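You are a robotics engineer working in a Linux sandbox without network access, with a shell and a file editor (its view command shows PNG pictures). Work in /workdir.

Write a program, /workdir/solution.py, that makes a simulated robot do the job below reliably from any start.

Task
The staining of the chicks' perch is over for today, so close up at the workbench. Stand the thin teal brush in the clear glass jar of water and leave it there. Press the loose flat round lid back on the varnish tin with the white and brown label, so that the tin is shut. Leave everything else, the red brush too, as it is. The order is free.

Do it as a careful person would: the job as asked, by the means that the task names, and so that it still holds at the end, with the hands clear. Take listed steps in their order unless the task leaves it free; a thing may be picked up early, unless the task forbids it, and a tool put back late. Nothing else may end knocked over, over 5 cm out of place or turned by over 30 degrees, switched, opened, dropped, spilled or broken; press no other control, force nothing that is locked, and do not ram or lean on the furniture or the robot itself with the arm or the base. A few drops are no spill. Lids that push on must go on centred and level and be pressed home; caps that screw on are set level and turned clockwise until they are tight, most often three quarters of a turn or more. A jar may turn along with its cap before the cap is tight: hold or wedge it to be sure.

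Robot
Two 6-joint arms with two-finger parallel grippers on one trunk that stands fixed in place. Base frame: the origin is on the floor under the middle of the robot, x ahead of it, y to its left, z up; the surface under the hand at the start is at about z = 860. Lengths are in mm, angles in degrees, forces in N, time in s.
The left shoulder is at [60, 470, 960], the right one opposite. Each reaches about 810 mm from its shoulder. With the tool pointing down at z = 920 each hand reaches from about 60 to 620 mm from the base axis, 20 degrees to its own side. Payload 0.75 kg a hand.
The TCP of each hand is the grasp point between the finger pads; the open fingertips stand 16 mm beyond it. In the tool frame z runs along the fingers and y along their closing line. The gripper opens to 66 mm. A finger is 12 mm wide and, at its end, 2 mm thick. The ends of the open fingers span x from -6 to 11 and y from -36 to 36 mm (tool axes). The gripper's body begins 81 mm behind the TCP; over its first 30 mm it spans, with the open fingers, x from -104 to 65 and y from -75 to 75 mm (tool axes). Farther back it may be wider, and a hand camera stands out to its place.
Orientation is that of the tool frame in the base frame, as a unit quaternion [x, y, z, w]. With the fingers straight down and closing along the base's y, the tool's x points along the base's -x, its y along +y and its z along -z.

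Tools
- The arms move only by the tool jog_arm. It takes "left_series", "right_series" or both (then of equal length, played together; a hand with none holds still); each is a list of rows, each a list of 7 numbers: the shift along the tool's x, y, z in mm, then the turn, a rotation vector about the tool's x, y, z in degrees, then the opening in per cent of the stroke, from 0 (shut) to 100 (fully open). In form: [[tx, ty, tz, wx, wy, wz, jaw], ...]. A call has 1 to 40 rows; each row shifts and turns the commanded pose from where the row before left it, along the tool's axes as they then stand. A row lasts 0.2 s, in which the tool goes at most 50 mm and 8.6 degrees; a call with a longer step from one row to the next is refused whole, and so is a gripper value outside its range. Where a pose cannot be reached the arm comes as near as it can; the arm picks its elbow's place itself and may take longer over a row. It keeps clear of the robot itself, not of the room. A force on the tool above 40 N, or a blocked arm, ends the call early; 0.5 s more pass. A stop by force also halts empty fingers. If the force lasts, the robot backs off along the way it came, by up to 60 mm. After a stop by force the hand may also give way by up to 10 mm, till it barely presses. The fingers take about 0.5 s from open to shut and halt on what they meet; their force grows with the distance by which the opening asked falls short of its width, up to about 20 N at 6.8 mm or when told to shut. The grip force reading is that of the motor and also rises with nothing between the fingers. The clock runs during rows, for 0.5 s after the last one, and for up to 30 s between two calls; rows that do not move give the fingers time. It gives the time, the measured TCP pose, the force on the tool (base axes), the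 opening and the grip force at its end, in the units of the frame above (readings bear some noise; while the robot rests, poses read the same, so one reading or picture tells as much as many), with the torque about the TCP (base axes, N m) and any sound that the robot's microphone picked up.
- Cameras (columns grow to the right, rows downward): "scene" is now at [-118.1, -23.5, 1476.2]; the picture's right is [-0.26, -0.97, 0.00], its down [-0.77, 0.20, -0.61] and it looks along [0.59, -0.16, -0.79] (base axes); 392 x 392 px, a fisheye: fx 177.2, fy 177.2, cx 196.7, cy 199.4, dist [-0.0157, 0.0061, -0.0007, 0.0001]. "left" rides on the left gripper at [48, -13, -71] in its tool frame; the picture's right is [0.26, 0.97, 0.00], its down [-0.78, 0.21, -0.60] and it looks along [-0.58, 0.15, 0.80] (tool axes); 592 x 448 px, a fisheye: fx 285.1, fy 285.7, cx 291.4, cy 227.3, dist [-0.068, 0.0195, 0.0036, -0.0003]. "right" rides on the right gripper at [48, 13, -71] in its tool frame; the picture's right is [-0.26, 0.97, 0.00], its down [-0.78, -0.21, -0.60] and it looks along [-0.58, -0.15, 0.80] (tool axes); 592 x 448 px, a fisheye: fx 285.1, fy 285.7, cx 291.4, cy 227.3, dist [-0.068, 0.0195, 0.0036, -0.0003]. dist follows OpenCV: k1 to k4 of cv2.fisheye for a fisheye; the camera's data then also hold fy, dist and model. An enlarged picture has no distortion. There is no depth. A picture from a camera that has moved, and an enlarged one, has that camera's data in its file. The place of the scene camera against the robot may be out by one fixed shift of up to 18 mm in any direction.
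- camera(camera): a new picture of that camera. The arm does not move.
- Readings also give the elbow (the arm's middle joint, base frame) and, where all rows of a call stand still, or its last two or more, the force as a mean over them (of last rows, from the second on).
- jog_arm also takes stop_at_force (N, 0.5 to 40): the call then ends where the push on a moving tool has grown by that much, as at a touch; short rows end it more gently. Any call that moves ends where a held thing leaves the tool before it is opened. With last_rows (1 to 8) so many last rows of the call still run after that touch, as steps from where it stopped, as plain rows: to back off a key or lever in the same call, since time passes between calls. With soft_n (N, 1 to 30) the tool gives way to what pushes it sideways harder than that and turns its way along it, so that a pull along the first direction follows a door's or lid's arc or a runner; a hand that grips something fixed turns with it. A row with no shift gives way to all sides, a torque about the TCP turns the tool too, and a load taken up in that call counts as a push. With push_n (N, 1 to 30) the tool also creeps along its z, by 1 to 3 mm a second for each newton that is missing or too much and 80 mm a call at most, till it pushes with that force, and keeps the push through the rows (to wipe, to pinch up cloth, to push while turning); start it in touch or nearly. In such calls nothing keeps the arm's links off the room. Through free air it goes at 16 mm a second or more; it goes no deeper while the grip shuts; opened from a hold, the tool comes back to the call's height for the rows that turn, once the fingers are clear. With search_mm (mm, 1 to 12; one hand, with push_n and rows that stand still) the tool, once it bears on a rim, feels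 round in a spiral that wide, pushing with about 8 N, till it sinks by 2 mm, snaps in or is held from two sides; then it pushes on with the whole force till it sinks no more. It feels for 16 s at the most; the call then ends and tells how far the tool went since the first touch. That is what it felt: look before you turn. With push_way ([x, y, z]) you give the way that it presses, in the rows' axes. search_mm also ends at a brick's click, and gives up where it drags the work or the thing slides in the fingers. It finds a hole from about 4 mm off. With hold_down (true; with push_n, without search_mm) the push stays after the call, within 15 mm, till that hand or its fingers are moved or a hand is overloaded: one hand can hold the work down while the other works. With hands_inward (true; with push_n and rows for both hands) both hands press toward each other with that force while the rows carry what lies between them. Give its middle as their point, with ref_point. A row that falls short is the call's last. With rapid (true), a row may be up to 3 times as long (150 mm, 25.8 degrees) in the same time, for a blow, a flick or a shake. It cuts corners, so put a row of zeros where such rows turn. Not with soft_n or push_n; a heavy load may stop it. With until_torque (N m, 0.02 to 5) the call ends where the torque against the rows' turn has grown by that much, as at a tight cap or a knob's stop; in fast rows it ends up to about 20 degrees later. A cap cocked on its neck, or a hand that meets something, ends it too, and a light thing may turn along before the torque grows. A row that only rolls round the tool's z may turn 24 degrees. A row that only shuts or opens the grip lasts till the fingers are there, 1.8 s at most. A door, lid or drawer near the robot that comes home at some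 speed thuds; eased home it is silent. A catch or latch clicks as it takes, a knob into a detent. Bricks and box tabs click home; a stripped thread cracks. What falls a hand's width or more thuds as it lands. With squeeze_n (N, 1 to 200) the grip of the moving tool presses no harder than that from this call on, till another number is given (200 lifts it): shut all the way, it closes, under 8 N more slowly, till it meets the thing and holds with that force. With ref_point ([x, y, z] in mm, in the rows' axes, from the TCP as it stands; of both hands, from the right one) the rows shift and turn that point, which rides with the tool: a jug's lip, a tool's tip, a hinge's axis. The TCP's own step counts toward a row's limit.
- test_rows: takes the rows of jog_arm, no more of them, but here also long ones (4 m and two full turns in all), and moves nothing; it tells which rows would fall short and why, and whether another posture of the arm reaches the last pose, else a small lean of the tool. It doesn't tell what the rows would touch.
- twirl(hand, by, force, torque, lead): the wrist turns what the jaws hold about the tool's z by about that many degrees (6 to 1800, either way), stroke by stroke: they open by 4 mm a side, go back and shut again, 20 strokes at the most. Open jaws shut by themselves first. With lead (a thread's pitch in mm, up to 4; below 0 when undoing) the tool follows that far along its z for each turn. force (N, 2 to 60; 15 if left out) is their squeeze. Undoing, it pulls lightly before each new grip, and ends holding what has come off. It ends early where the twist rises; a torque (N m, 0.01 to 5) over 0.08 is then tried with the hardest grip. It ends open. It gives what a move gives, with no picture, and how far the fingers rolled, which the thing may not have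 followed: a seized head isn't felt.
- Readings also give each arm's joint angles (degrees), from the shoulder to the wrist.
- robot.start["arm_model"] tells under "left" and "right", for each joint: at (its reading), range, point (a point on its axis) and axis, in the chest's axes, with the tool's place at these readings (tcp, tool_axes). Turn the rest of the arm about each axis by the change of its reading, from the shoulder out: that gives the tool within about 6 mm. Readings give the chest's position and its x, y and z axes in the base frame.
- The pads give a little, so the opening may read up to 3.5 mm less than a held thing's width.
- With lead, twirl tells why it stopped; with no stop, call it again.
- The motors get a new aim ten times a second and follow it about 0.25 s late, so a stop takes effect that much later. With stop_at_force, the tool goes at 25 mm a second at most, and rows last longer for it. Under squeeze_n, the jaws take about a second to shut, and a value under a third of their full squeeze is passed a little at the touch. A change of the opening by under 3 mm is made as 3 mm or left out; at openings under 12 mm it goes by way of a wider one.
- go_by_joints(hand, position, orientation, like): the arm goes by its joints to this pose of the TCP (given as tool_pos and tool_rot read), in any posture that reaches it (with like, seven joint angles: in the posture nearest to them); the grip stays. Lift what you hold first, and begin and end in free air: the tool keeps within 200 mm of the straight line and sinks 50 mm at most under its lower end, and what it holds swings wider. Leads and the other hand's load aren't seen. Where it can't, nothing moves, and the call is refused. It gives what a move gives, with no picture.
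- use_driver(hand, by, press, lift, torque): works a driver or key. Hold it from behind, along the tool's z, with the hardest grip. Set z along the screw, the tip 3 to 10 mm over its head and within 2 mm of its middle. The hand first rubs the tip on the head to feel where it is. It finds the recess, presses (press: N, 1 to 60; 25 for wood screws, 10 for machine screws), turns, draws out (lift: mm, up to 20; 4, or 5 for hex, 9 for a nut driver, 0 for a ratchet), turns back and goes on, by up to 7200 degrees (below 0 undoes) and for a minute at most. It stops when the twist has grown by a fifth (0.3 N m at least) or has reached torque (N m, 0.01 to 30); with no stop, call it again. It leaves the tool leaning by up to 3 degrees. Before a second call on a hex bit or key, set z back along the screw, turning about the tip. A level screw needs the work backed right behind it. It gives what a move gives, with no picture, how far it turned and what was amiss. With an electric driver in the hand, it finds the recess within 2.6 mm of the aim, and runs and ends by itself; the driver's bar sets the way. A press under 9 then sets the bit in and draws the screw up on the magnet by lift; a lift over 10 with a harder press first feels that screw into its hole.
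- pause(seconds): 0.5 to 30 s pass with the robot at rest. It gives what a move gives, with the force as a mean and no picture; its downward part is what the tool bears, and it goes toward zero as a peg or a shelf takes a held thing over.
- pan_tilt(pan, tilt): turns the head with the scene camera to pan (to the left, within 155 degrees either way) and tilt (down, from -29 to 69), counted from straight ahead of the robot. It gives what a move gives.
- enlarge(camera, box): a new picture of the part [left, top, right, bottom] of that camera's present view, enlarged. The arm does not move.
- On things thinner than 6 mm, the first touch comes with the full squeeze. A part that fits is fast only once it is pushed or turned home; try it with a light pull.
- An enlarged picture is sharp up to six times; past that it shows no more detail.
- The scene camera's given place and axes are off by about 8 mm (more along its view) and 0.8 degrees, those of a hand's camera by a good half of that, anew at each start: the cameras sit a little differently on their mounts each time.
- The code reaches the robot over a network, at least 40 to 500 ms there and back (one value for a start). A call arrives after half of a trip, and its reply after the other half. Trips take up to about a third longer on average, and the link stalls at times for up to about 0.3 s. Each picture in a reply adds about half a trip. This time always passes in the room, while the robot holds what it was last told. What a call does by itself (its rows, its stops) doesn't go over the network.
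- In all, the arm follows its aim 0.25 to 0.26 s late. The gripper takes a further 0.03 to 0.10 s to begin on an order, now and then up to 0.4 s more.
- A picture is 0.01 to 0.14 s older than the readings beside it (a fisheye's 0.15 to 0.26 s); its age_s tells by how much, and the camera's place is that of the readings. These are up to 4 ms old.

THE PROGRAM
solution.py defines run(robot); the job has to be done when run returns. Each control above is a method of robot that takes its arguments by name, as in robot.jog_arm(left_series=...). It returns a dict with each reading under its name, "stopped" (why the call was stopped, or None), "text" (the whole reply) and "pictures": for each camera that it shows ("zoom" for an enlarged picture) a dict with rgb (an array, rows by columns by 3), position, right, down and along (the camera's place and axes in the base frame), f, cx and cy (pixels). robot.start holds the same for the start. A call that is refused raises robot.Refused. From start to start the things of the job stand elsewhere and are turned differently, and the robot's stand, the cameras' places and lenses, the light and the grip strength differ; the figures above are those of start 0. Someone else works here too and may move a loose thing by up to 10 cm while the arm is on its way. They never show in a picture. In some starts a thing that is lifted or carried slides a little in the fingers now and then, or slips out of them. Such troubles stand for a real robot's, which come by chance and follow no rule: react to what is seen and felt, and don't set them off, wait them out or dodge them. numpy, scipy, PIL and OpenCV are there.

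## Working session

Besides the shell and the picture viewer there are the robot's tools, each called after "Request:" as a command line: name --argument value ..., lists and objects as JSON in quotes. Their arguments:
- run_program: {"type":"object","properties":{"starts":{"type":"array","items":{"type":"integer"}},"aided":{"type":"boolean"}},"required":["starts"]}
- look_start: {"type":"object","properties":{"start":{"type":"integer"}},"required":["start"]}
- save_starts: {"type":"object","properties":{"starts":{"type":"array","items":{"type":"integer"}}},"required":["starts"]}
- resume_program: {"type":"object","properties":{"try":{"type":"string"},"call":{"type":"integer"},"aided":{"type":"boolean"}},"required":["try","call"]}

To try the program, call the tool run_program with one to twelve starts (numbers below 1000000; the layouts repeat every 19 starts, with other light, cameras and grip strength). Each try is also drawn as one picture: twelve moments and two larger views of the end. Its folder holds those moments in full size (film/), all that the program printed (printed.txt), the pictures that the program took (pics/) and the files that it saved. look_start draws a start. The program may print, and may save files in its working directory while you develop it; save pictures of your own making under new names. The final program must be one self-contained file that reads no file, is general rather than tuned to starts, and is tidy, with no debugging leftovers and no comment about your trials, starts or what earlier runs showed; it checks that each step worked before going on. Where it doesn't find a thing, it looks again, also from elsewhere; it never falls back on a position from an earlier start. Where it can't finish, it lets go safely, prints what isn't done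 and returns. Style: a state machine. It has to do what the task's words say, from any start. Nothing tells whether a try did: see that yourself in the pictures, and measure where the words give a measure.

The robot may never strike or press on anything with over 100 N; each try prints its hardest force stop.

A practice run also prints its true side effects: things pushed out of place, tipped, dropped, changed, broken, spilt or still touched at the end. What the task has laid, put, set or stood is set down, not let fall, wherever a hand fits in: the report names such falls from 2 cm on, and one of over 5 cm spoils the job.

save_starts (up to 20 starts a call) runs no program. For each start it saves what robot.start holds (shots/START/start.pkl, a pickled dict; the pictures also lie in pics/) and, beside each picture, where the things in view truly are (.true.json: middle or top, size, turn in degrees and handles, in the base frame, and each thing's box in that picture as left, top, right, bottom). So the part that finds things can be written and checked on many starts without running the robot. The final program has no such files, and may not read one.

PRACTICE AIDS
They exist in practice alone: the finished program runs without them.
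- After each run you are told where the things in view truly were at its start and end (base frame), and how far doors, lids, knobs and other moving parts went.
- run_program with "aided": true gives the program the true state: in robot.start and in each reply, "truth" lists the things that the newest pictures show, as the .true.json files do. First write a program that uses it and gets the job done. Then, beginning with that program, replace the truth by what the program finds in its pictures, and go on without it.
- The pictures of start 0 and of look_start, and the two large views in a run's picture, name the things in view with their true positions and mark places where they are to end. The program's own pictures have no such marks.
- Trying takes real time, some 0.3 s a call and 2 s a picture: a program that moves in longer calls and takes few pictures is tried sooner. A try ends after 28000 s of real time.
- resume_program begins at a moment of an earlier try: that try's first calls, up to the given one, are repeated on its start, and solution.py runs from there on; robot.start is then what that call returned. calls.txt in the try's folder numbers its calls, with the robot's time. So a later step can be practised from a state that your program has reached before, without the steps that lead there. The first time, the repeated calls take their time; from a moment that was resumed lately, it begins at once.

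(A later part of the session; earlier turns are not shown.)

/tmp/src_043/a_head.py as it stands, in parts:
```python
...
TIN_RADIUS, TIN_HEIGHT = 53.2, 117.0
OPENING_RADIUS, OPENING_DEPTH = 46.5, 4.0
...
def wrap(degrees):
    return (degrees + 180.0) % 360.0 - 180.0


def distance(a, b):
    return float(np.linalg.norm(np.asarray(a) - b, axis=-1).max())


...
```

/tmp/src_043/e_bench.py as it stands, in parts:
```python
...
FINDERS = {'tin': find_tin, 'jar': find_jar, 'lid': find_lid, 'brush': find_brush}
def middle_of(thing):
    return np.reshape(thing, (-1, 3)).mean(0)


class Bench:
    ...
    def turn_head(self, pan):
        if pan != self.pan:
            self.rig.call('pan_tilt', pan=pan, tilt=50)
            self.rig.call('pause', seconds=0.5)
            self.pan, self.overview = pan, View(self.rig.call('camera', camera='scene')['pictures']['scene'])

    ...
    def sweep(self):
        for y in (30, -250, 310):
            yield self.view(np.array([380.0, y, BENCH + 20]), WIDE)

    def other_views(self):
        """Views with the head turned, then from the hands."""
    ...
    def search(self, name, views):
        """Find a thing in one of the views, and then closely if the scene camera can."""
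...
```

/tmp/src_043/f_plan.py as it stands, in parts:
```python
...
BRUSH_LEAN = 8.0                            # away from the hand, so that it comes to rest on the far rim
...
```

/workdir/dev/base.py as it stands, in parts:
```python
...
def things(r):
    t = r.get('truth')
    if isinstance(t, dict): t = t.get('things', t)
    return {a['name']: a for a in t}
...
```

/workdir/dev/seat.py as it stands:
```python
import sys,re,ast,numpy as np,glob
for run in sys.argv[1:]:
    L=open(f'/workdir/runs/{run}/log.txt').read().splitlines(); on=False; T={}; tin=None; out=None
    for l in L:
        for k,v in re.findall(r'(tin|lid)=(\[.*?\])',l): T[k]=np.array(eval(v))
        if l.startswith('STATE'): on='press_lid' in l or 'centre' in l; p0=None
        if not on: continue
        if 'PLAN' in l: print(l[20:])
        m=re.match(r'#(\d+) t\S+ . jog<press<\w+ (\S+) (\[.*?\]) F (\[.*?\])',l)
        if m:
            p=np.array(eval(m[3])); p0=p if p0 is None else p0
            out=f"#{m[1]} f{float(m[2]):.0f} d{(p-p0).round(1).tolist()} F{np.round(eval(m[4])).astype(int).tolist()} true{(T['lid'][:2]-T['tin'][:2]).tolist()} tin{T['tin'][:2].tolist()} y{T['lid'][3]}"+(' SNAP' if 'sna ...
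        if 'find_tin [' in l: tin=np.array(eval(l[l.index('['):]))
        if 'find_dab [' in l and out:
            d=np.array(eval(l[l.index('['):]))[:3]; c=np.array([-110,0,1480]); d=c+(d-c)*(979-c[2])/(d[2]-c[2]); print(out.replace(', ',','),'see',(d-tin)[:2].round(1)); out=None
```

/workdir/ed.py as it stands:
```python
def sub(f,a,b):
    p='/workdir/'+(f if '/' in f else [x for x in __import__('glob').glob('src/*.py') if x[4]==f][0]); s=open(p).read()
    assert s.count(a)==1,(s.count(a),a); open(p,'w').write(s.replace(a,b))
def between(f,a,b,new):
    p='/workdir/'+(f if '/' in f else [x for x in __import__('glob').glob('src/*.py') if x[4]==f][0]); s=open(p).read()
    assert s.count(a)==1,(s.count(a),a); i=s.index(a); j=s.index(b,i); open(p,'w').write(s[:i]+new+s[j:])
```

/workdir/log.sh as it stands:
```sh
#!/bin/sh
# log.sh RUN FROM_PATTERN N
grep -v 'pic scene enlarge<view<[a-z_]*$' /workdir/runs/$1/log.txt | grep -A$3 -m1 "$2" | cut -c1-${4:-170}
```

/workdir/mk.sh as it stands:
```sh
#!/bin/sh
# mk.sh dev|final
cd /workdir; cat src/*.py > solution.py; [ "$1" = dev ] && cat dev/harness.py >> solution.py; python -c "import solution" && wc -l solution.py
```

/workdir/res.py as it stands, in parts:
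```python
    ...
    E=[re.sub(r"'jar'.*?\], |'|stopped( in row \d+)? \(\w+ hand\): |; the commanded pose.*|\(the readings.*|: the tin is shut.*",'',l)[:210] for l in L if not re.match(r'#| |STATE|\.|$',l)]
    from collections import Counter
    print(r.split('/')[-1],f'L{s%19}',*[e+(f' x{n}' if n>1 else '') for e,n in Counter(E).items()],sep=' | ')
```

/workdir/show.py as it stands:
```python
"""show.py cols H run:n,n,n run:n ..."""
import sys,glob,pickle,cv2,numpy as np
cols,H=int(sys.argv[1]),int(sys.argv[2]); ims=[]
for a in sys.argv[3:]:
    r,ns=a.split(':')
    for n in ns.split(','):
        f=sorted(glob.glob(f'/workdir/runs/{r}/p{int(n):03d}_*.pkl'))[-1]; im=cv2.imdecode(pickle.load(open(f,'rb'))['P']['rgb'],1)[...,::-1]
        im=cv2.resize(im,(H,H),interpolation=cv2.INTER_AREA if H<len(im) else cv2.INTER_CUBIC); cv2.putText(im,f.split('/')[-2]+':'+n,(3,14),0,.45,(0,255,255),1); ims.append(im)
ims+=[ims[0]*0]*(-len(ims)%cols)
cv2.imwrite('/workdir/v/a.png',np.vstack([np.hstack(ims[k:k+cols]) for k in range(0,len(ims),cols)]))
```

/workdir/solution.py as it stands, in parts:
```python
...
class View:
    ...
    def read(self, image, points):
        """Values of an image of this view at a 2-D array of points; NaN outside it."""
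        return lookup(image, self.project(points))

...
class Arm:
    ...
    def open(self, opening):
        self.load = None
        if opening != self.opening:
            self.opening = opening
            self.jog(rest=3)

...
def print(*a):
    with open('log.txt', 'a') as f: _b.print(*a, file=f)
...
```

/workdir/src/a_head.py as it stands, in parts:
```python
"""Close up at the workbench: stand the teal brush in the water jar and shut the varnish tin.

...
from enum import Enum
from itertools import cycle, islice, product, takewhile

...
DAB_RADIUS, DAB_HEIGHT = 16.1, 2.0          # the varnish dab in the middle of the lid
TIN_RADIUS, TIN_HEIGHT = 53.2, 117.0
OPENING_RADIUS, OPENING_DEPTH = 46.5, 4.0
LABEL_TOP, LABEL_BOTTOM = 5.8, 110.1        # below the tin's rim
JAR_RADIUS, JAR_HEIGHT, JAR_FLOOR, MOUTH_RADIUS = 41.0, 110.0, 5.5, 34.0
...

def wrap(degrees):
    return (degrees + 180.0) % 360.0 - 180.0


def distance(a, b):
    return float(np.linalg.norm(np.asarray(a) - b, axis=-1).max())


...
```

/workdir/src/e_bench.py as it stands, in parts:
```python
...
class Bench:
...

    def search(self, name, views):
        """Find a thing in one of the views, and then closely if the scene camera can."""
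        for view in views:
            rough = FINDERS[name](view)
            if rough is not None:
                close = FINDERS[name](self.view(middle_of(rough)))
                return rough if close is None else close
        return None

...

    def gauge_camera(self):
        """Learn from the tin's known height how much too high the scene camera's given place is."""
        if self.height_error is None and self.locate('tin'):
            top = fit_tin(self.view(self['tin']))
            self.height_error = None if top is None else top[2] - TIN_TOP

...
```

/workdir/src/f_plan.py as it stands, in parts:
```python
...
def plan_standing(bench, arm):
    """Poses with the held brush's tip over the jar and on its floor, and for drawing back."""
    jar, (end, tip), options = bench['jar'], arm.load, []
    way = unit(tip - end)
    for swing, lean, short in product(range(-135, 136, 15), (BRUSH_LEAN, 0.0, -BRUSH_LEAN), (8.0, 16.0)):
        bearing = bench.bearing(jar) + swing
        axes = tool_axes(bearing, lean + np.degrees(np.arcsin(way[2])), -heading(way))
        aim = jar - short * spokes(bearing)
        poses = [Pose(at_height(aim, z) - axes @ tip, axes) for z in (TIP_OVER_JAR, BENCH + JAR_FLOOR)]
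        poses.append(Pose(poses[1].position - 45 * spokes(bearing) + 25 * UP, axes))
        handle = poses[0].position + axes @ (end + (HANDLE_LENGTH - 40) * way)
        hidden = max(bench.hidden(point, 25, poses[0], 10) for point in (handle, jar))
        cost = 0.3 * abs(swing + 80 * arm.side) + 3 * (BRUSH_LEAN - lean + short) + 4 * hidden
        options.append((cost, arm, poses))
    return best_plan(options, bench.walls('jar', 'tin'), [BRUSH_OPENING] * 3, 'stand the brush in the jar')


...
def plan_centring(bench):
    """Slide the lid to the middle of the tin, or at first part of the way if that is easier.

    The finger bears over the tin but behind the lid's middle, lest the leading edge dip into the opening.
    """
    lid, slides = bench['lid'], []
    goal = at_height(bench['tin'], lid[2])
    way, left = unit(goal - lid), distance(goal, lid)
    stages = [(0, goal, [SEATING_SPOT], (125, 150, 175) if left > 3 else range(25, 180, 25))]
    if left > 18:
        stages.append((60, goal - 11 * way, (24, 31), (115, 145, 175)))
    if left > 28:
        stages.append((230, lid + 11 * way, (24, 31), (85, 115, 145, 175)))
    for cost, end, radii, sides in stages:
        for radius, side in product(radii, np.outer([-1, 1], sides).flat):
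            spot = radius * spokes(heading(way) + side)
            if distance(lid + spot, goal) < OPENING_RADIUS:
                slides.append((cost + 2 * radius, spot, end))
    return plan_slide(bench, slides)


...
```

View /workdir/runs/043_start43/film.png

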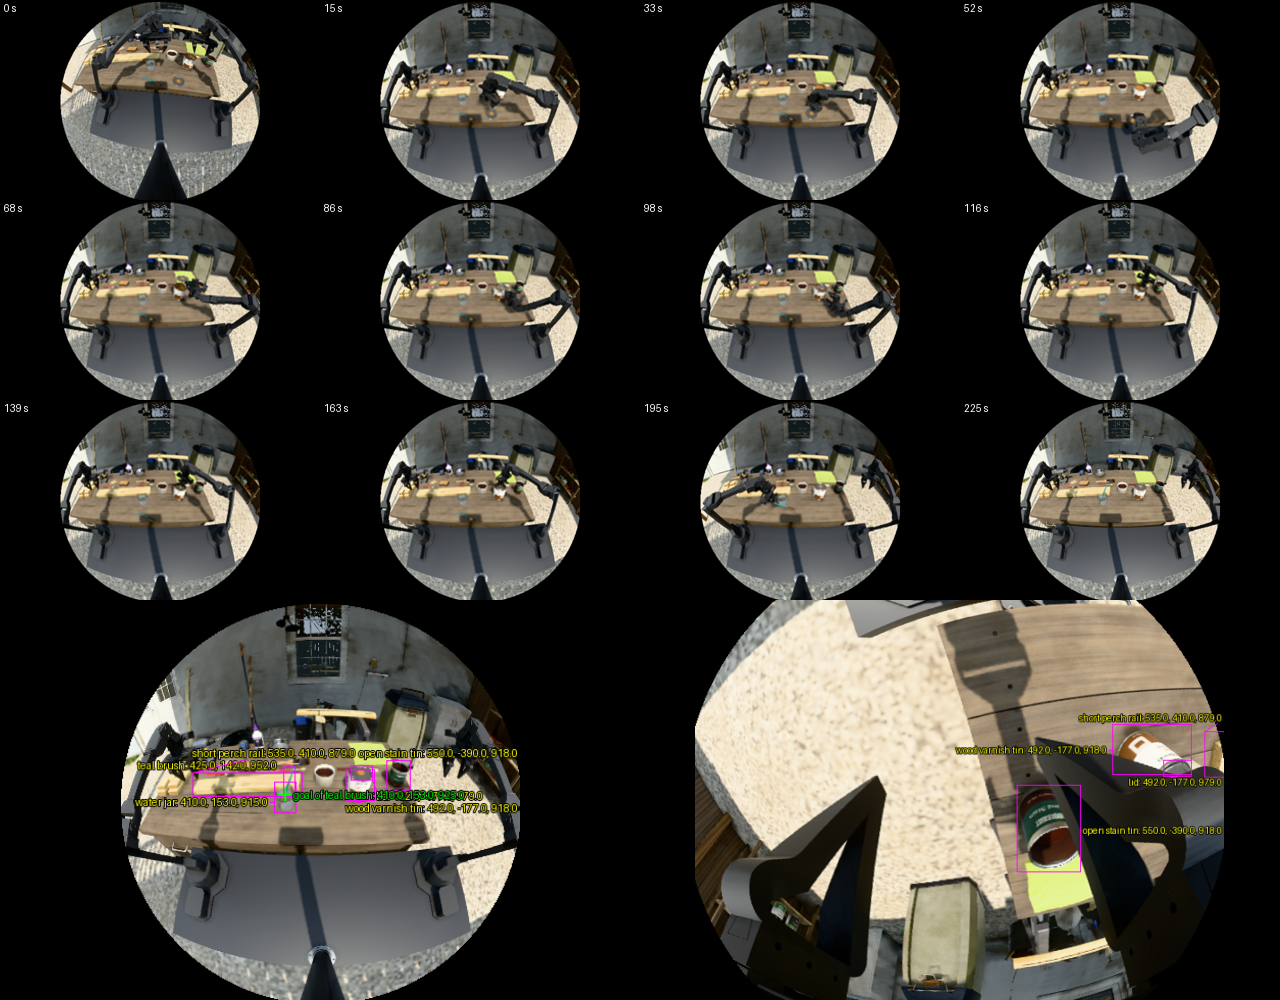

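```bash
cd /workdir && python dev/seat.py 043_start37 043_start43 039_start21 039_start24 | sed 's/ z \[.*//; s/ see.*//' ; ./log.sh 043_start73 'STATE slide_lid_out' 135 130 | grep -v 'pic scene' | grep 'STATE\|press\|PLAN\|find_tin\|find_jar\|find_edge\|lid='
```

```text
 right cost/room [134.4, 1000.0]
#90 f3 d[0.0,0.0,0.0] F[1,0,7] true[-27,-13] tin[424,-101] y-61
#93 f3 d[5.9,4.8,0.0] F[-4,-2,16] true[-21,-8] tin[424,-101] y-61
#95 f3 d[12.9,8.7,-0.3] F[-11,-8,13] true[-14,-4] tin[424,-101] y-60
 right cost/room [140.2, 1000.0]
#112 f3 d[0.0,0.0,0.0] F[-7,-7,0] true[-13,-3] tin[424,-101] y-60
#115 f3 d[4.9,3.4,-0.3] F[3,4,19] true[-8,0] tin[424,-101] y-60
#117 f3 d[8.6,4.7,-0.4] F[-5,-2,15] true[-5,2] tin[424,-101] y-60
#119 f3 d[10.2,4.7,-0.4] F[-14,-9,11] true[-3,2] tin[424,-101] y-60
#121 f3 d[11.1,4.6,-0.4] F[-12,-5,14] true[-3,2] tin[424,-101] y-60
#123 f8 d[14.7,3.1,0.0] F[1,8,29] true[0,0] tin[425,-101] y-59 SNAP
#125 f8 d[15.0,3.2,0.0] F[3,8,28] true[0,0] tin[425,-101] y-59
 right cost/room [437.9, 194.2]
 right cost/room [132.5, 1000.0]
#109 f3 d[0.0,0.0,0.0] F[15,10,9] true[-27,-9] tin[492,-177] y-69
#112 f3 d[7.7,3.5,0.1] F[2,2,6] true[-27,-9] tin[492,-177] y-69
#114 f3 d[16.0,7.5,-0.4] F[-1,1,16] true[-19,-5] tin[492,-177] y-69
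#116 f3 d[24.7,10.7,-0.3] F[4,4,23] true[-11,-2] tin[492,-177] y-69
 right cost/room [136.2, 1000.0]
#136 f3 d[0.0,0.0,0.0] F[3,1,3] true[-11,-1] tin[492,-177] y-69
#139 f3 d[5.1,1.6,0.1] F[5,4,15] true[-9,-1] tin[492,-177] y-69
#141 f3 d[10.8,3.1,-0.2] F[4,4,17] true[-3,1] tin[492,-177] y-69
#143 f3 d[12.0,3.3,-0.1] F[-5,0,9] true[-2,1] tin[492,-177] y-69
#145 f8 d[13.9,3.3,-0.2] F[7,8,22] true[0,1] tin[492,-177] y-69 SNAP
#147 f8 d[14.4,2.1,0.4] F[-9,-4,13] true[0,0] tin[492,-177] y-69
 right cost/room [442.7, 254.9]
 right cost/room [327.2, 1000.0]
#96 f3 d[0.0,0.0,0.0] F[13,8,10] true[-37,-12] tin[457,-210] y-70
#99 f3 d[4.3,2.8,0.1] F[-4,-3,6] true[-35,-11] tin[457,-210] y-70
#101 f3 d[10.6,5.4,-0.2] F[-4,-1,14] true[-29,-8] tin[457,-210] y-70
#103 f3 d[11.2,5.6,-0.2] F[-13,-5,10] true[-29,-8] tin[457,-210] y-69
 right cost/room [128.9, 1000.0]
#120 f3 d[0.0,0.0,0.0] F[2,3,9] true[-28,-8] tin[457,-210] y-69
#123 f3 d[7.8,3.0,-0.1] F[-2,0,18] true[-21,-5] tin[457,-210] y-69
#125 f3 d[15.8,5.8,-0.1] F[-10,-3,14] true[-13,-2] tin[457,-210] y-69
#127 f3 d[22.8,7.8,-0.2] F[-10,-3,14] true[-6,0] tin[457,-210] y-69
#129 f3 d[28.2,8.1,0.2] F[-9,-4,16] true[0,0] tin[457,-210] y-69 SNAP
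#131 f8 d[29.2,7.8,0.6] F[-4,-1,18] true[1,0] tin[457,-210] y-69
 right cost/room [404.7, 242.0]
 right cost/room [332.4, 1000.0]
#106 f3 d[0.0,0.0,0.0] F[14,10,9] true[-35,-8] tin[492,-177] y-68
#109 f3 d[6.6,1.0,2.1] F[1,2,6] true[-35,-8] tin[492,-177] y-68
#111 f3 d[13.1,3.6,-0.5] F[6,5,20] true[-29,-5] tin[492,-177] y-68
#113 f3 d[14.2,4.2,-0.2] F[-1,1,12] true[-28,-5] tin[492,-177] y-68
#115 f3 d[15.6,4.3,-0.3] F[-12,-4,10] true[-26,-5] tin[492,-177] y-67
 right cost/room [137.2, 1000.0]
#135 f3 d[0.0,0.0,0.0] F[14,10,10] true[-26,-5] tin[492,-177] y-67
#138 f3 d[8.5,2.2,1.2] F[2,0,7] true[-26,-5] tin[492,-177] y-67
#140 f3 d[17.0,5.3,-0.4] F[4,5,22] true[-18,-1] tin[492,-177] y-67
#142 f3 d[26.2,7.2,-0.3] F[4,6,22] true[-8,1] tin[492,-177] y-67
#144 f3 d[31.7,7.7,0.0] F[0,3,16] true[-3,1] tin[492,-177] y-67
#146 f8 d[33.7,7.4,0.0] F[2,5,23] true[-1,1] tin[492,-177] y-67 SNAP
#148 f8 d[35.0,6.6,0.3] F[4,6,25] true[0,0] tin[492,-177] y-67
 right cost/room [456.2, 253.7]
STATE slide_lid_out
      find_edge 212.8
  PLAN slide the lid right cost/room [40.5, 55.5] z [-3.0, 0.0, -57.2] q [58.5, 3.1, 107.7, -2.0, 66.8, 37.5] off [0.0, 0.0, 0.0]
      find_tin None
      find_tin None
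      find_tin [445.8, -267.4, 918.5]
      find_tin None
      find_jar [414.6, -12.9, 915.0]
STATE slide_lid_out
      find_edge 212.8
  PLAN slide the lid right cost/room [40.5, 41.9] z [-3.0, 0.0, -57.2] q [58.5, 3.1, 107.7, -2.0, 66.8, 37.5] off [0.0, 0.0, 0.0]
      find_tin None
      find_tin None
      find_tin [447.1, -268.1, 918.5]
      find_tin None
      find_jar [414.6, -13.0, 915.0]
#47 t36.0 r jog<press<touch_lid 3.0 [312.5, -170.0, 880.9] F [1.8, 2.0, 5.2] w 0.0
#49 t39.3 r jog<press<slide_lid_out 4.0 [284.7, -169.9, 879.6] F [11.6, 7.4, 9.1] w 0.0 lid=[263, -138, 862, -90, 0, 860]
#51 t42.3 r jog<press<slide_lid_out 4.0 [258.2, -170.6, 879.5] F [13.0, 8.8, 10.8] w 0.0 lid=[236, -138, 862, -90, 0, 860]
#53 t44.2 r jog<press<slide_lid_out 4.0 [253.0, -170.6, 879.5] F [13.7, 10.3, 10.9] w 0.0 lid=[230, -138, 862, -90, 0, 860]
#55 t46.7 r jog<slide_lid_out<w  [244.3, -172.6, 924.0] F [-0.2, 0.5, -8.8] w 0.0 lid=[226, -140, 862, -91, 0, 860]
STATE pinch_lid
  PLAN pinch the lid right cost/room [242.3, 200.1] z [-0.0, 49.6, -28.6] q [108.1, 13.4, 124.0, -56.9, 79.2, -130.9] off [-2.9, -
#69 t65.6 r jog<pinch_lid<w  [197.3, -161.1, 889.4] F [-0.8, -2.8, -2.9] w 6.8 lid=[231, -140, 871, -90, 10, 859]
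#70 t68.2 r jog<reach<pinch_lid  [198.3, -157.6, 946.6] F [1.0, 0.4, -10.0] w 2.3 lid=[227, -136, 915, -90, 31, 885]
STATE lay_lid
  PLAN lay the lid on the tin right cost/room [4.4, 205.3] z [-0.0, 57.2, -4.0] q [47.8, -11.7, 150.7, -132.0, 55.3, -119.3] off [
      find_tin [499.4, -235.2, 918.5]
      find_tin None
      find_tin [501.0, -235.3, 918.5]
      find_tin [499.7, -235.1, 918.5]
      find_jar [414.6, -13.0, 915.0]
STATE lay_lid
  PLAN lay the lid on the tin right cost/room [1.0, 180.2] z [-0.0, 57.2, -4.0] q [33.7, -4.5, 142.9, -160.8, 45.9, -102.6] off [1
      find_tin [499.6, -235.1, 918.5]
      find_jar [414.6, -13.0, 915.0]
#81 t78.0 r jog<reach<lay_lid  [447.3, -271.0, 1030.8] F [1.7, 0.8, 7.6] w 2.3 lid=[479, -239, 1013, -73, 7, 1003]
      find_tin [499.9, -235.2, 918.5]
#83 t80.4 r jog<reach<lay_lid  [434.7, -268.4, 1013.9] F [3.6, -1.1, 8.6] w 2.3 lid=[466, -236, 996, -73, 7, 987]
      find_tin [499.7, -235.1, 918.5]
#85 t82.5 r jog<reach<lay_lid  [437.4, -268.4, 1000.5] F [0.1, 2.0, 7.4] w 2.3 lid=[469, -237, 983, -73, 7, 973]
      find_tin [499.6, -235.3, 918.5]
#87 t84.6 r jog<open<lay_lid  [437.1, -268.6, 1000.4] F [0.6, 3.1, 7.8] w 22.3 lid=[469, -237, 979, -73, 0, 977]
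STATE centre_lid
      find_tin [498.8, -235.2, 918.5]
  PLAN slide the lid right cost/room [125.2, 1000.0] z [-3.0, 0.0, -57.2] q [32.6, 14.9, 69.6, -3.1, 89.4, 68.7] off [15.1, -10.2,
      find_tin [499.1, -235.2, 918.5]
      find_jar [414.7, -13.0, 915.0]
#111 t112.2 r jog<press<touch_lid 3.0 [465.9, -258.8, 996.9] F [6.3, 3.9, 13.4] w 0.0 tin=[496, -229, 918, 17, 0]
      find_tin [499.2, -235.3, 918.5]
#114 t114.7 r jog<press<centre_lid 3.0 [473.3, -255.4, 996.8] F [1.3, 2.7, 15.7] w 0.0 lid=[476, -233, 979, -72, 0, 977]
      find_tin [499.0, -235.2, 918.5]
#116 t116.9 r jog<press<centre_lid 3.0 [482.7, -252.1, 996.6] F [-3.7, 0.1, 16.9] w 0.0 tin=[496, -229, 918, 18, 0] lid=[485, -230
      find_tin [499.2, -235.2, 918.5]
#118 t119.0 r jog<press<centre_lid 3.0 [488.9, -250.6, 996.8] F [-0.4, 2.2, 19.6] w 0.0 lid=[491, -229, 979, -72, 0, 977]
      find_tin [499.6, -235.0, 918.5]
#120 t120.8 r jog<press<centre_lid 3.0 [491.6, -250.4, 997.1] F [-8.6, -1.6, 10.1] w 0.0 lid=[494, -228, 979, -72, 0, 977]
      find_tin [499.8, -235.0, 918.5]
#122 t122.7 r jog<press<centre_lid 8.0 [493.9, -249.9, 996.8] F [-0.6, 1.5, 19.4] w 0.0 lid=[497, -228, 979, -72, 0, 977] heard: s
```

```bash
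cd /workdir && ./mk.sh final && awk 'length>120{print FILENAME": "FNR}' solution.py; python -m pyflakes solution.py 2>&1 | head; python - <<'E'
import ast,re
s=open('solution.py').read(); t=ast.parse(s); names=set()
for n in ast.walk(t):
    if isinstance(n,(ast.FunctionDef,ast.ClassDef)): names.add(n.name)
    if isinstance(n,ast.alias): names.add(n.asname or n.name)
for n in t.body:
    if isinstance(n,ast.Assign):
        names|={x.id for g in n.targets for x in ast.walk(g) if isinstance(x,ast.Name)}
print([n for n in names if len(re.findall(r'\b'+n+r'\b',s))<2])
E
```

```text
1332 solution.py
python3.13: No module named pyflakes
['__getitem__', 'OPENING_DEPTH', 'wrap', 'cycle']
```

```bash
cd /workdir && cat > dev/falsefits.py <<'E'
import sys,re,glob,numpy as np
lay=[]
for r in sorted(sum((glob.glob(f'/workdir/runs/{p}*') for p in sys.argv[1:]),[])):
    L=open(r+'/log.txt').read().splitlines(); first={}; T={}; bad=[]; seen=False
    for l in L:
        for k,v in re.findall(r'(tin|lid|jar)=(\[.*?\])',l): T[k]=np.array(eval(v))
        if l.startswith('#'): n=int(l.split()[0][1:])
        if l.startswith('STATE centre') and not seen and T: seen=True; lay.append(int(np.linalg.norm(T['lid'][:2]-T['tin'][:2])))
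        m=re.match(r' +find_(tin|jar) (\[.*\])',l)
        if m:
            p=np.array(eval(m[2])); first.setdefault(m[1],p); d=np.linalg.norm(p-first[m[1]])
            if d>5: bad.append(f'{m[1]}#{n}:{d:.0f}')
    if bad: print(r.split('/')[-1],*bad)
print('laid at',sorted(lay))
E
python dev/falsefits.py 028 029 031 039 043
```

```text
028_start0 tin#71:6
028_start1 tin#12:8 tin#24:9 tin#61:8 tin#80:8 tin#99:8 tin#118:8 tin#137:9 tin#156:8 tin#175:8 tin#179:9 jar#190:347 tin#192:9 tin#209:9 tin#216:9 tin#228:9
028_start4 tin#14:28 tin#16:28 tin#17:29 tin#75:29 tin#78:28 tin#80:28 tin#82:29 tin#86:29 tin#93:29 tin#107:29 tin#109:29 tin#111:28 tin#113:28 tin#115:28 tin#120:28 tin#123:28 tin#132:28 tin#141:28 tin#144:28 tin#156:28 tin#176:28 tin#186:28 tin#189:28
028_start5 tin#13:12 tin#36:12 tin#61:12 tin#83:12 tin#105:12 tin#127:12 tin#148:12 tin#162:12 tin#177:12 tin#182:12 tin#194:12
028_start8 tin#12:13 tin#69:14 jar#73:170 tin#77:11 tin#80:13 tin#82:13 tin#86:14 tin#94:15 tin#103:14 tin#105:14 tin#107:13 tin#109:13 tin#111:13 tin#113:13 tin#116:14 tin#123:14 tin#130:14 tin#134:13 tin#142:14 tin#151:14 tin#158:13 tin#165:13 tin#172:13 tin#180:14 tin#189:14 tin#198:14 tin#208:14 tin#214:13 tin#238:14 tin#256:14 tin#269:14
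029_start1 tin#12:8 tin#24:8 tin#57:8 tin#84:8 tin#91:8 tin#93:8 tin#96:8 tin#100:8 tin#107:8 tin#117:8 tin#119:8 tin#121:8 tin#123:8 tin#125:8 tin#127:8 tin#129:8 tin#134:8 tin#137:8 tin#149:8 tin#167:8 tin#173:8 tin#182:8 tin#194:8 tin#209:8 tin#222:8 tin#235:8 tin#238:8
029_start10 tin#13:10 tin#68:10 tin#71:10 tin#76:10 tin#79:10 tin#81:10 tin#85:10
029_start12 tin#102:7 tin#124:5
029_start5 tin#13:13 tin#68:12 tin#72:12 tin#74:14 tin#76:13 tin#80:13 tin#87:13 tin#96:13 tin#98:13 tin#100:13 tin#102:12 tin#104:12 tin#106:12 tin#111:12 tin#114:12 tin#126:12 tin#134:12 tin#137:12 tin#150:12 tin#167:12 tin#173:12 tin#186:12 tin#189:12
029_start8 tin#12:14 tin#71:14 tin#75:13 tin#78:13 tin#80:14 tin#84:14 tin#92:13 tin#100:13 tin#102:14 tin#104:14 tin#106:14 tin#108:14 tin#115:14 tin#124:14 tin#126:13 tin#128:13 tin#130:13 tin#132:13 tin#134:13 tin#136:13 tin#138:13 tin#140:13 tin#142:13 tin#144:13 tin#146:13 tin#148:13 tin#150:13 tin#152:13 tin#154:13 tin#156:13 tin#158:13 tin#160:13 tin#162:13 tin#164:13 tin#166:13 tin#176:13 tin#187:13 tin#189:13 tin#191:13 tin#193:13 tin#195:13 tin#197:13 tin#199:13 tin#201:13 tin#203:13 tin#205:13 tin#207:13 tin#209:13 tin#211:13 tin#213:13 tin#215:13 tin#217:13 tin#219:13 tin#221:13 tin#223:13 tin#225:13 tin#227:13 tin#229:13 tin#239:13 tin#250:13 tin#252:13 tin#254:13 tin#256:13 tin#258:13 tin#260:13 tin#262:13 tin#264:13 tin#266:13 tin#268:13 tin#270:13 tin#272:13 tin#274:13 tin#276:13 tin#278:13 tin#280:13 tin#282:13 tin#284:13 tin#286:13 tin#288:13 tin#290:13 tin#295:13 tin#298:13 tin#300:13 tin#304:13 tin#317:13 tin#319:13 tin#321:13 tin#323:12 tin#325:12 tin#327:12 tin#329:12 tin#331:12 tin#333:12 tin#342:12 tin#353:12 tin#355:12 tin#357:12 tin#359:12 tin#361:12 tin#363:12 tin#365:12 tin#367:12 tin#369:13 tin#371:13 tin#378:13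 tin#391:13 tin#393:13 tin#395:13 tin#397:13 tin#399:13 tin#401:13 tin#403:14 tin#405:14 tin#411:15 tin#424:15 tin#441:15 tin#453:15
031_start10 tin#13:10 tin#68:10 tin#71:9 tin#73:9 tin#75:10 tin#80:11 tin#84:10 tin#91:10 tin#101:10 tin#103:10 tin#105:11 tin#107:10 tin#109:10 tin#110:10 tin#116:11 tin#126:11 tin#128:11 tin#130:10 tin#131:10 tin#137:11 tin#148:10 tin#150:10 tin#152:12 tin#154:10 tin#156:10 tin#158:10 tin#160:10 tin#167:10 tin#182:10 tin#185:10 tin#194:10 tin#212:10 tin#226:10 tin#229:10
031_start11 tin#12:7 tin#73:7 tin#75:8 tin#79:7 tin#86:7 tin#97:7 tin#99:7 tin#101:8 tin#103:7 tin#105:7 tin#107:7 tin#109:7 tin#115:7 tin#129:7 tin#132:7 tin#141:7 tin#173:7 tin#176:7
031_start13 tin#13:7 tin#65:7 tin#68:7 tin#71:7 tin#73:7 tin#77:7 tin#84:7 tin#96:7 tin#98:7 tin#100:7 tin#102:7 tin#104:6 tin#106:6 tin#112:6 tin#126:6 tin#129:7 tin#138:6 tin#147:6 tin#150:7 tin#160:6 tin#175:6 tin#178:7 jar#188:8 jar#189:11 tin#190:6 tin#210:6 tin#223:6 tin#226:7
031_start16 tin#13:8 tin#67:8 tin#71:8 tin#73:8 tin#75:8 tin#79:8 tin#86:8 tin#98:8 tin#100:7 tin#102:8 tin#104:8 tin#106:8 tin#108:8 tin#110:8 tin#112:8 tin#119:8 tin#133:9 tin#136:8 tin#147:9 tin#168:9 tin#181:9 tin#184:8
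031_start17 tin#13:14 tin#69:14 tin#72:13 tin#77:10 tin#80:15 tin#85:14 tin#89:14 tin#98:14 tin#109:14 tin#111:15 tin#113:15 tin#115:15 tin#117:14 tin#119:15 tin#120:15 tin#127:14 tin#139:15 tin#141:14 tin#143:14 tin#145:14 tin#147:15 tin#149:14 tin#156:14 tin#170:14 tin#173:14 tin#185:14 tin#201:14 tin#213:14 tin#216:14
031_start18 tin#12:10 tin#61:10 tin#65:11 tin#68:11 tin#71:11 tin#75:10 tin#82:10 tin#92:10 tin#94:11 tin#96:10 tin#98:10 tin#100:10 tin#102:10 tin#104:11 tin#106:11 tin#113:11 tin#128:11 tin#131:11 tin#142:11 tin#160:11 tin#174:11 tin#177:11
031_start8 tin#12:13 tin#71:13 tin#75:13 tin#77:13 tin#79:13 tin#83:13 tin#90:13 tin#100:13 tin#102:13 tin#104:13 tin#106:13 tin#108:13 tin#109:14 tin#115:13 tin#127:13 tin#129:13 tin#131:13 tin#133:13 tin#135:13 tin#137:13 tin#146:13 jar#150:358 tin#167:13 tin#170:13 tin#181:13 tin#198:13 tin#213:13 tin#216:13
039_start19 tin#14:8 tin#38:8 tin#60:8 tin#106:8 tin#126:8 tin#146:8 tin#166:8 tin#186:8 tin#206:8 tin#226:8 tin#230:8 tin#241:8 tin#258:8 tin#272:8
039_start21 tin#13:6 tin#63:5 tin#66:6 tin#68:6 tin#73:6 tin#77:6 tin#81:6 tin#88:6 tin#98:6 tin#100:5 tin#102:5 tin#104:5 tin#106:5 tin#112:5 tin#122:5 tin#124:5 tin#128:6 tin#130:6 tin#133:6 tin#139:6 tin#154:6 jar#167:694 tin#169:6 tin#178:6 tin#195:6 tin#215:6 tin#230:6
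039_start22 tin#13:7 tin#65:7 tin#71:7 tin#75:7 tin#79:7 tin#86:7 tin#98:7 tin#100:7 tin#102:8 tin#104:7 tin#106:7 tin#108:7 tin#110:7 tin#113:7 tin#119:6 tin#133:6 tin#147:6 tin#166:6 tin#179:6
039_start23 tin#13:7 tin#64:7 tin#67:7 tin#72:7 tin#76:7 tin#80:7 tin#87:7 tin#99:7 tin#101:7 tin#103:7 tin#105:6 tin#107:7 tin#110:6 tin#116:6 tin#130:6 tin#141:6 tin#159:6 tin#169:6
039_start24 tin#13:11 tin#69:11 tin#73:11 tin#75:12 tin#77:11 tin#82:11 tin#86:11 tin#90:12 tin#97:11 tin#108:12 tin#110:12 tin#112:13 tin#114:12 tin#116:12 tin#118:11 tin#125:12 tin#137:12 tin#139:12 tin#141:12 tin#143:11 tin#145:11 tin#147:11 tin#150:11 tin#157:11 tin#171:11 tin#185:11 tin#200:11 tin#214:11
039_start27 tin#12:15 tin#65:14 tin#69:14 tin#71:14 tin#73:15 tin#77:15 tin#85:14 tin#94:15 tin#96:15 tin#98:15 tin#100:15 tin#102:15 tin#105:14 tin#112:14 tin#127:14 tin#140:14 tin#158:14 tin#173:14
039_start33 tin#75:5 tin#93:5 tin#95:5 tin#97:5
043_start19 tin#14:8 tin#66:8 tin#69:8 tin#74:8 tin#77:8 tin#81:8 tin#88:8 tin#98:8 tin#100:8 tin#102:8 tin#104:8 tin#106:8 tin#109:8 tin#115:8 tin#129:8 tin#140:8 tin#156:8 tin#170:8
043_start37 tin#116:5 tin#122:5 tin#124:5 tin#127:6 tin#134:6 tin#149:6 tin#162:6 tin#180:6 tin#195:6
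043_start70 tin#13:6 tin#65:6 tin#68:6 tin#71:6 tin#74:7 tin#78:7 tin#82:6 tin#89:6 tin#101:6 tin#103:6 tin#105:7 tin#107:6 tin#109:6 tin#111:6 tin#114:6 tin#121:6 tin#135:6 tin#146:6 tin#164:6 tin#177:6
043_start73 tin#27:63 tin#38:63
laid at [26, 27, 27, 28, 28, 28, 28, 29, 29, 29, 29, 29, 30, 30, 30, 30, 30, 30, 31, 31, 32, 32, 33, 34, 35, 38]
```

```bash
cd /workdir && python - <<'E'
s=open('dev/falsefits.py').read()
s=s.replace("p=np.array(eval(m[2])); first.setdefault(m[1],p); d=np.linalg.norm(p-first[m[1]])\n            if d>5: bad.append(f'{m[1]}#{n}:{d:.0f}')","first.setdefault(m[1],[]).append([n]+eval(m[2]))\n    for k,v in first.items():\n        v=np.array(v); d=np.linalg.norm(v[:,1:]-np.median(v[:,1:],0),axis=1); bad+=[f'{k}#{int(a)}:{b:.0f}' for a,b in zip(v[:,0],d) if b>3.5 and a>15][:4]")
open('dev/falsefits.py','w').write(s)
E
python dev/falsefits.py 031 039 043; python show.py 4 300 043_start73:25,27 039_start21:167 031_start8:150
```

```text
031_start11 tin#68:4 tin#71:5 tin#159:5
031_start13 jar#188:7 jar#189:10
031_start14 tin#74:4
031_start17 tin#77:4
031_start8 jar#150:358
039_start21 jar#167:694 jar#193:4
039_start22 tin#73:4
043_start37 tin#96:5
043_start64 tin#70:5
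043_start73 tin#27:63 tin#38:62
laid at [26, 27, 27, 28, 28, 28, 28, 29, 29, 29, 29, 29, 30, 30, 30, 30, 30, 30, 31, 31, 32, 32, 33, 34, 35, 38]
```

View /workdir/v/a.png

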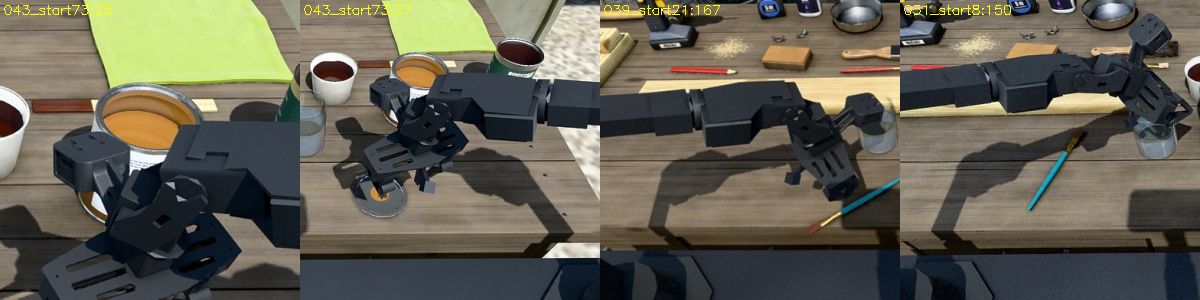

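```bash
cd /workdir && python - <<'E'
from ed import *
between('e',"    def search(self, name, views):","    def gauge_camera","""    def search(self, name, views, confirmed):
        \"\"\"Find a thing in one of the views, and then closely; to be confirmed, it has to be seen both times.\"\"\"
        for view in views:
            rough = FINDERS[name](view)
            if rough is not None:
                close = FINDERS[name](self.view(middle_of(rough)))
                if close is not None or not confirmed:
                    return rough if close is None else close
        return None

    def track(self, name):
        \"\"\"Where a thing is now; it is sought first where it was.\"\"\"
        last = self.things[name]
        found = None if last is None else FINDERS[name](self.view(middle_of(last)))
        if found is not None and distance(found, last) < 20:
            return found
        return self.search(name, self.sweep(), confirmed=True)

    def locate(self, name):
        \"\"\"Find a thing afresh while the arms are parked, from elsewhere too if need be.\"\"\"
        self.turn_head(0)
        found = self.track(name)
        if found is None:
            found = self.search(name, self.other_views(), confirmed=False)
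            self.turn_head(0)
        self.things[name] = found
        return found is not None

""")
sub('f',"stages.append((60,","stages.append((100,")
sub('f',"stages.append((230,","stages.append((270,")
sub('a',"from itertools import cycle, islice","from itertools import islice")
sub('a',"OPENING_RADIUS, OPENING_DEPTH = 46.5, 4.0\n","")
sub('a',"TIN_RADIUS, TIN_HEIGHT = 53.2, 117.0","TIN_RADIUS, TIN_HEIGHT, OPENING_RADIUS = 53.2, 117.0, 46.5")
between('a',"def wrap(degrees):","def distance","")
between('a','"""Close up','from collections','''"""Close up at the workbench: shut the varnish tin and stand the teal brush in the water jar.

The lid is wider than the grip, so it is slid over the bench's edge, pinched there,
laid on the tin, slid to the middle of the rim and pressed until it snaps.
The brush is taken by its handle, turned bristles down and lowered into the jar.
Lengths are in mm and angles in degrees, in the robot's base frame.
"""
''')
E
for r in 37 43 56 64 19 26 42; do echo $r; grep 'stand_brush' runs/043_start$r/log.txt | grep 'jog<' | tail -4 | sed -E 's/^#[0-9]+ t[0-9.]+ . jog<([a-z]+).* F (\[.*\]) w ([0-9.]+)/\1 \3/' | tr '\n' ';'; echo; done; grep -B3 -A1 'left the tool' runs/043_start26/log.txt runs/039_start33/log.txt -h | grep '^#' | sed -E 's/ F \[[^]]*\]//; s/stopped.*/STOP/' | cut -c1-200
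```

```text
37
reach 6.6 br=[422, 150, 983, 62, 83, 883];reach 6.6 br=[419, 148, 964, 73, 82, 865];open 25.7 br=[419, 139, 951, 83, 59, 864];stand 25.7;
43
reach 6.1 br=[425, 159, 967, 129, 85, 867];reach 6.1 br=[425, 160, 964, 131, 85, 865];open 26.2 br=[425, 142, 952, 129, 59, 864];stand 26.2;
56
reach 6.7 br=[423, 152, 982, 62, 83, 882];reach 6.7 br=[421, 151, 964, 74, 83, 864];open 25.8 br=[421, 139, 951, 85, 59, 864];stand 25.8;
64
reach 6.8 br=[466, 26, 984, 45, 86, 884];reach 6.8 br=[465, 25, 964, 60, 85, 865];open 25.7 br=[464, 12, 952, 83, 60, 864];stand 25.7;
19
reach 6.5 br=[420, 90, 978, 39, 84, 878];reach 6.5 br=[417, 90, 964, 50, 84, 865];open 25.7 br=[415, 68, 959, 72, 70, 864];stand 25.7;
26
reach 6.5 br=[468, 35, 982, 14, 87, 882];reach 6.5 br=[466, 34, 965, 41, 87, 865];open 26.5 br=[451, 13, 954, 64, 72, 864];stand 26.5;
42
reach 6.9 br=[404, 8, 1099, 93, 83, 1000];reach 6.9 br=[406, 8, 973, 87, 85, 874];open 25.8 br=[402, -10, 961, 80, 72, 864];stand 25.8;
#178 t208.8 l swing<travel<stand_brush  [324.1, 280.6, 1017.0] w 6.7 [36, -4, 103, 0, 84, 124] [0, 85, 124] br=[316, 218, 1005, -95, 1, 999]
#179 t210.2 l swing<travel<stand_brush  [329.3, 257.1, 1019.7] w 0.0 [39, -4, 102, -2, 80, 113] [41, 69, 19] br=[305, 288, 865, -100, 0, 860] STOP
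#173 t232.6 l jog<reach<take_brush  [392.0, 390.5, 915.5] w 6.8 br=[330, 382, 905, -171, 3, 897]
#174 t234.4 l swing<travel<stand_brush  [394.0, 390.3, 1005.1] w 0.0 [14, 0, 101, 0, 83, 21] [0, 86, 21] br=[362, 403, 865, -163, 0, 860] STOP
```

```bash
cd /workdir && python - <<'E'
from ed import *
sub('f',"(BRUSH_LEAN, 0.0, -BRUSH_LEAN), (8.0, 16.0))","(BRUSH_LEAN, 0.0, -BRUSH_LEAN), (0.0, 8.0, 16.0))")
E
./mk.sh final
```

```text
1330 solution.py
```

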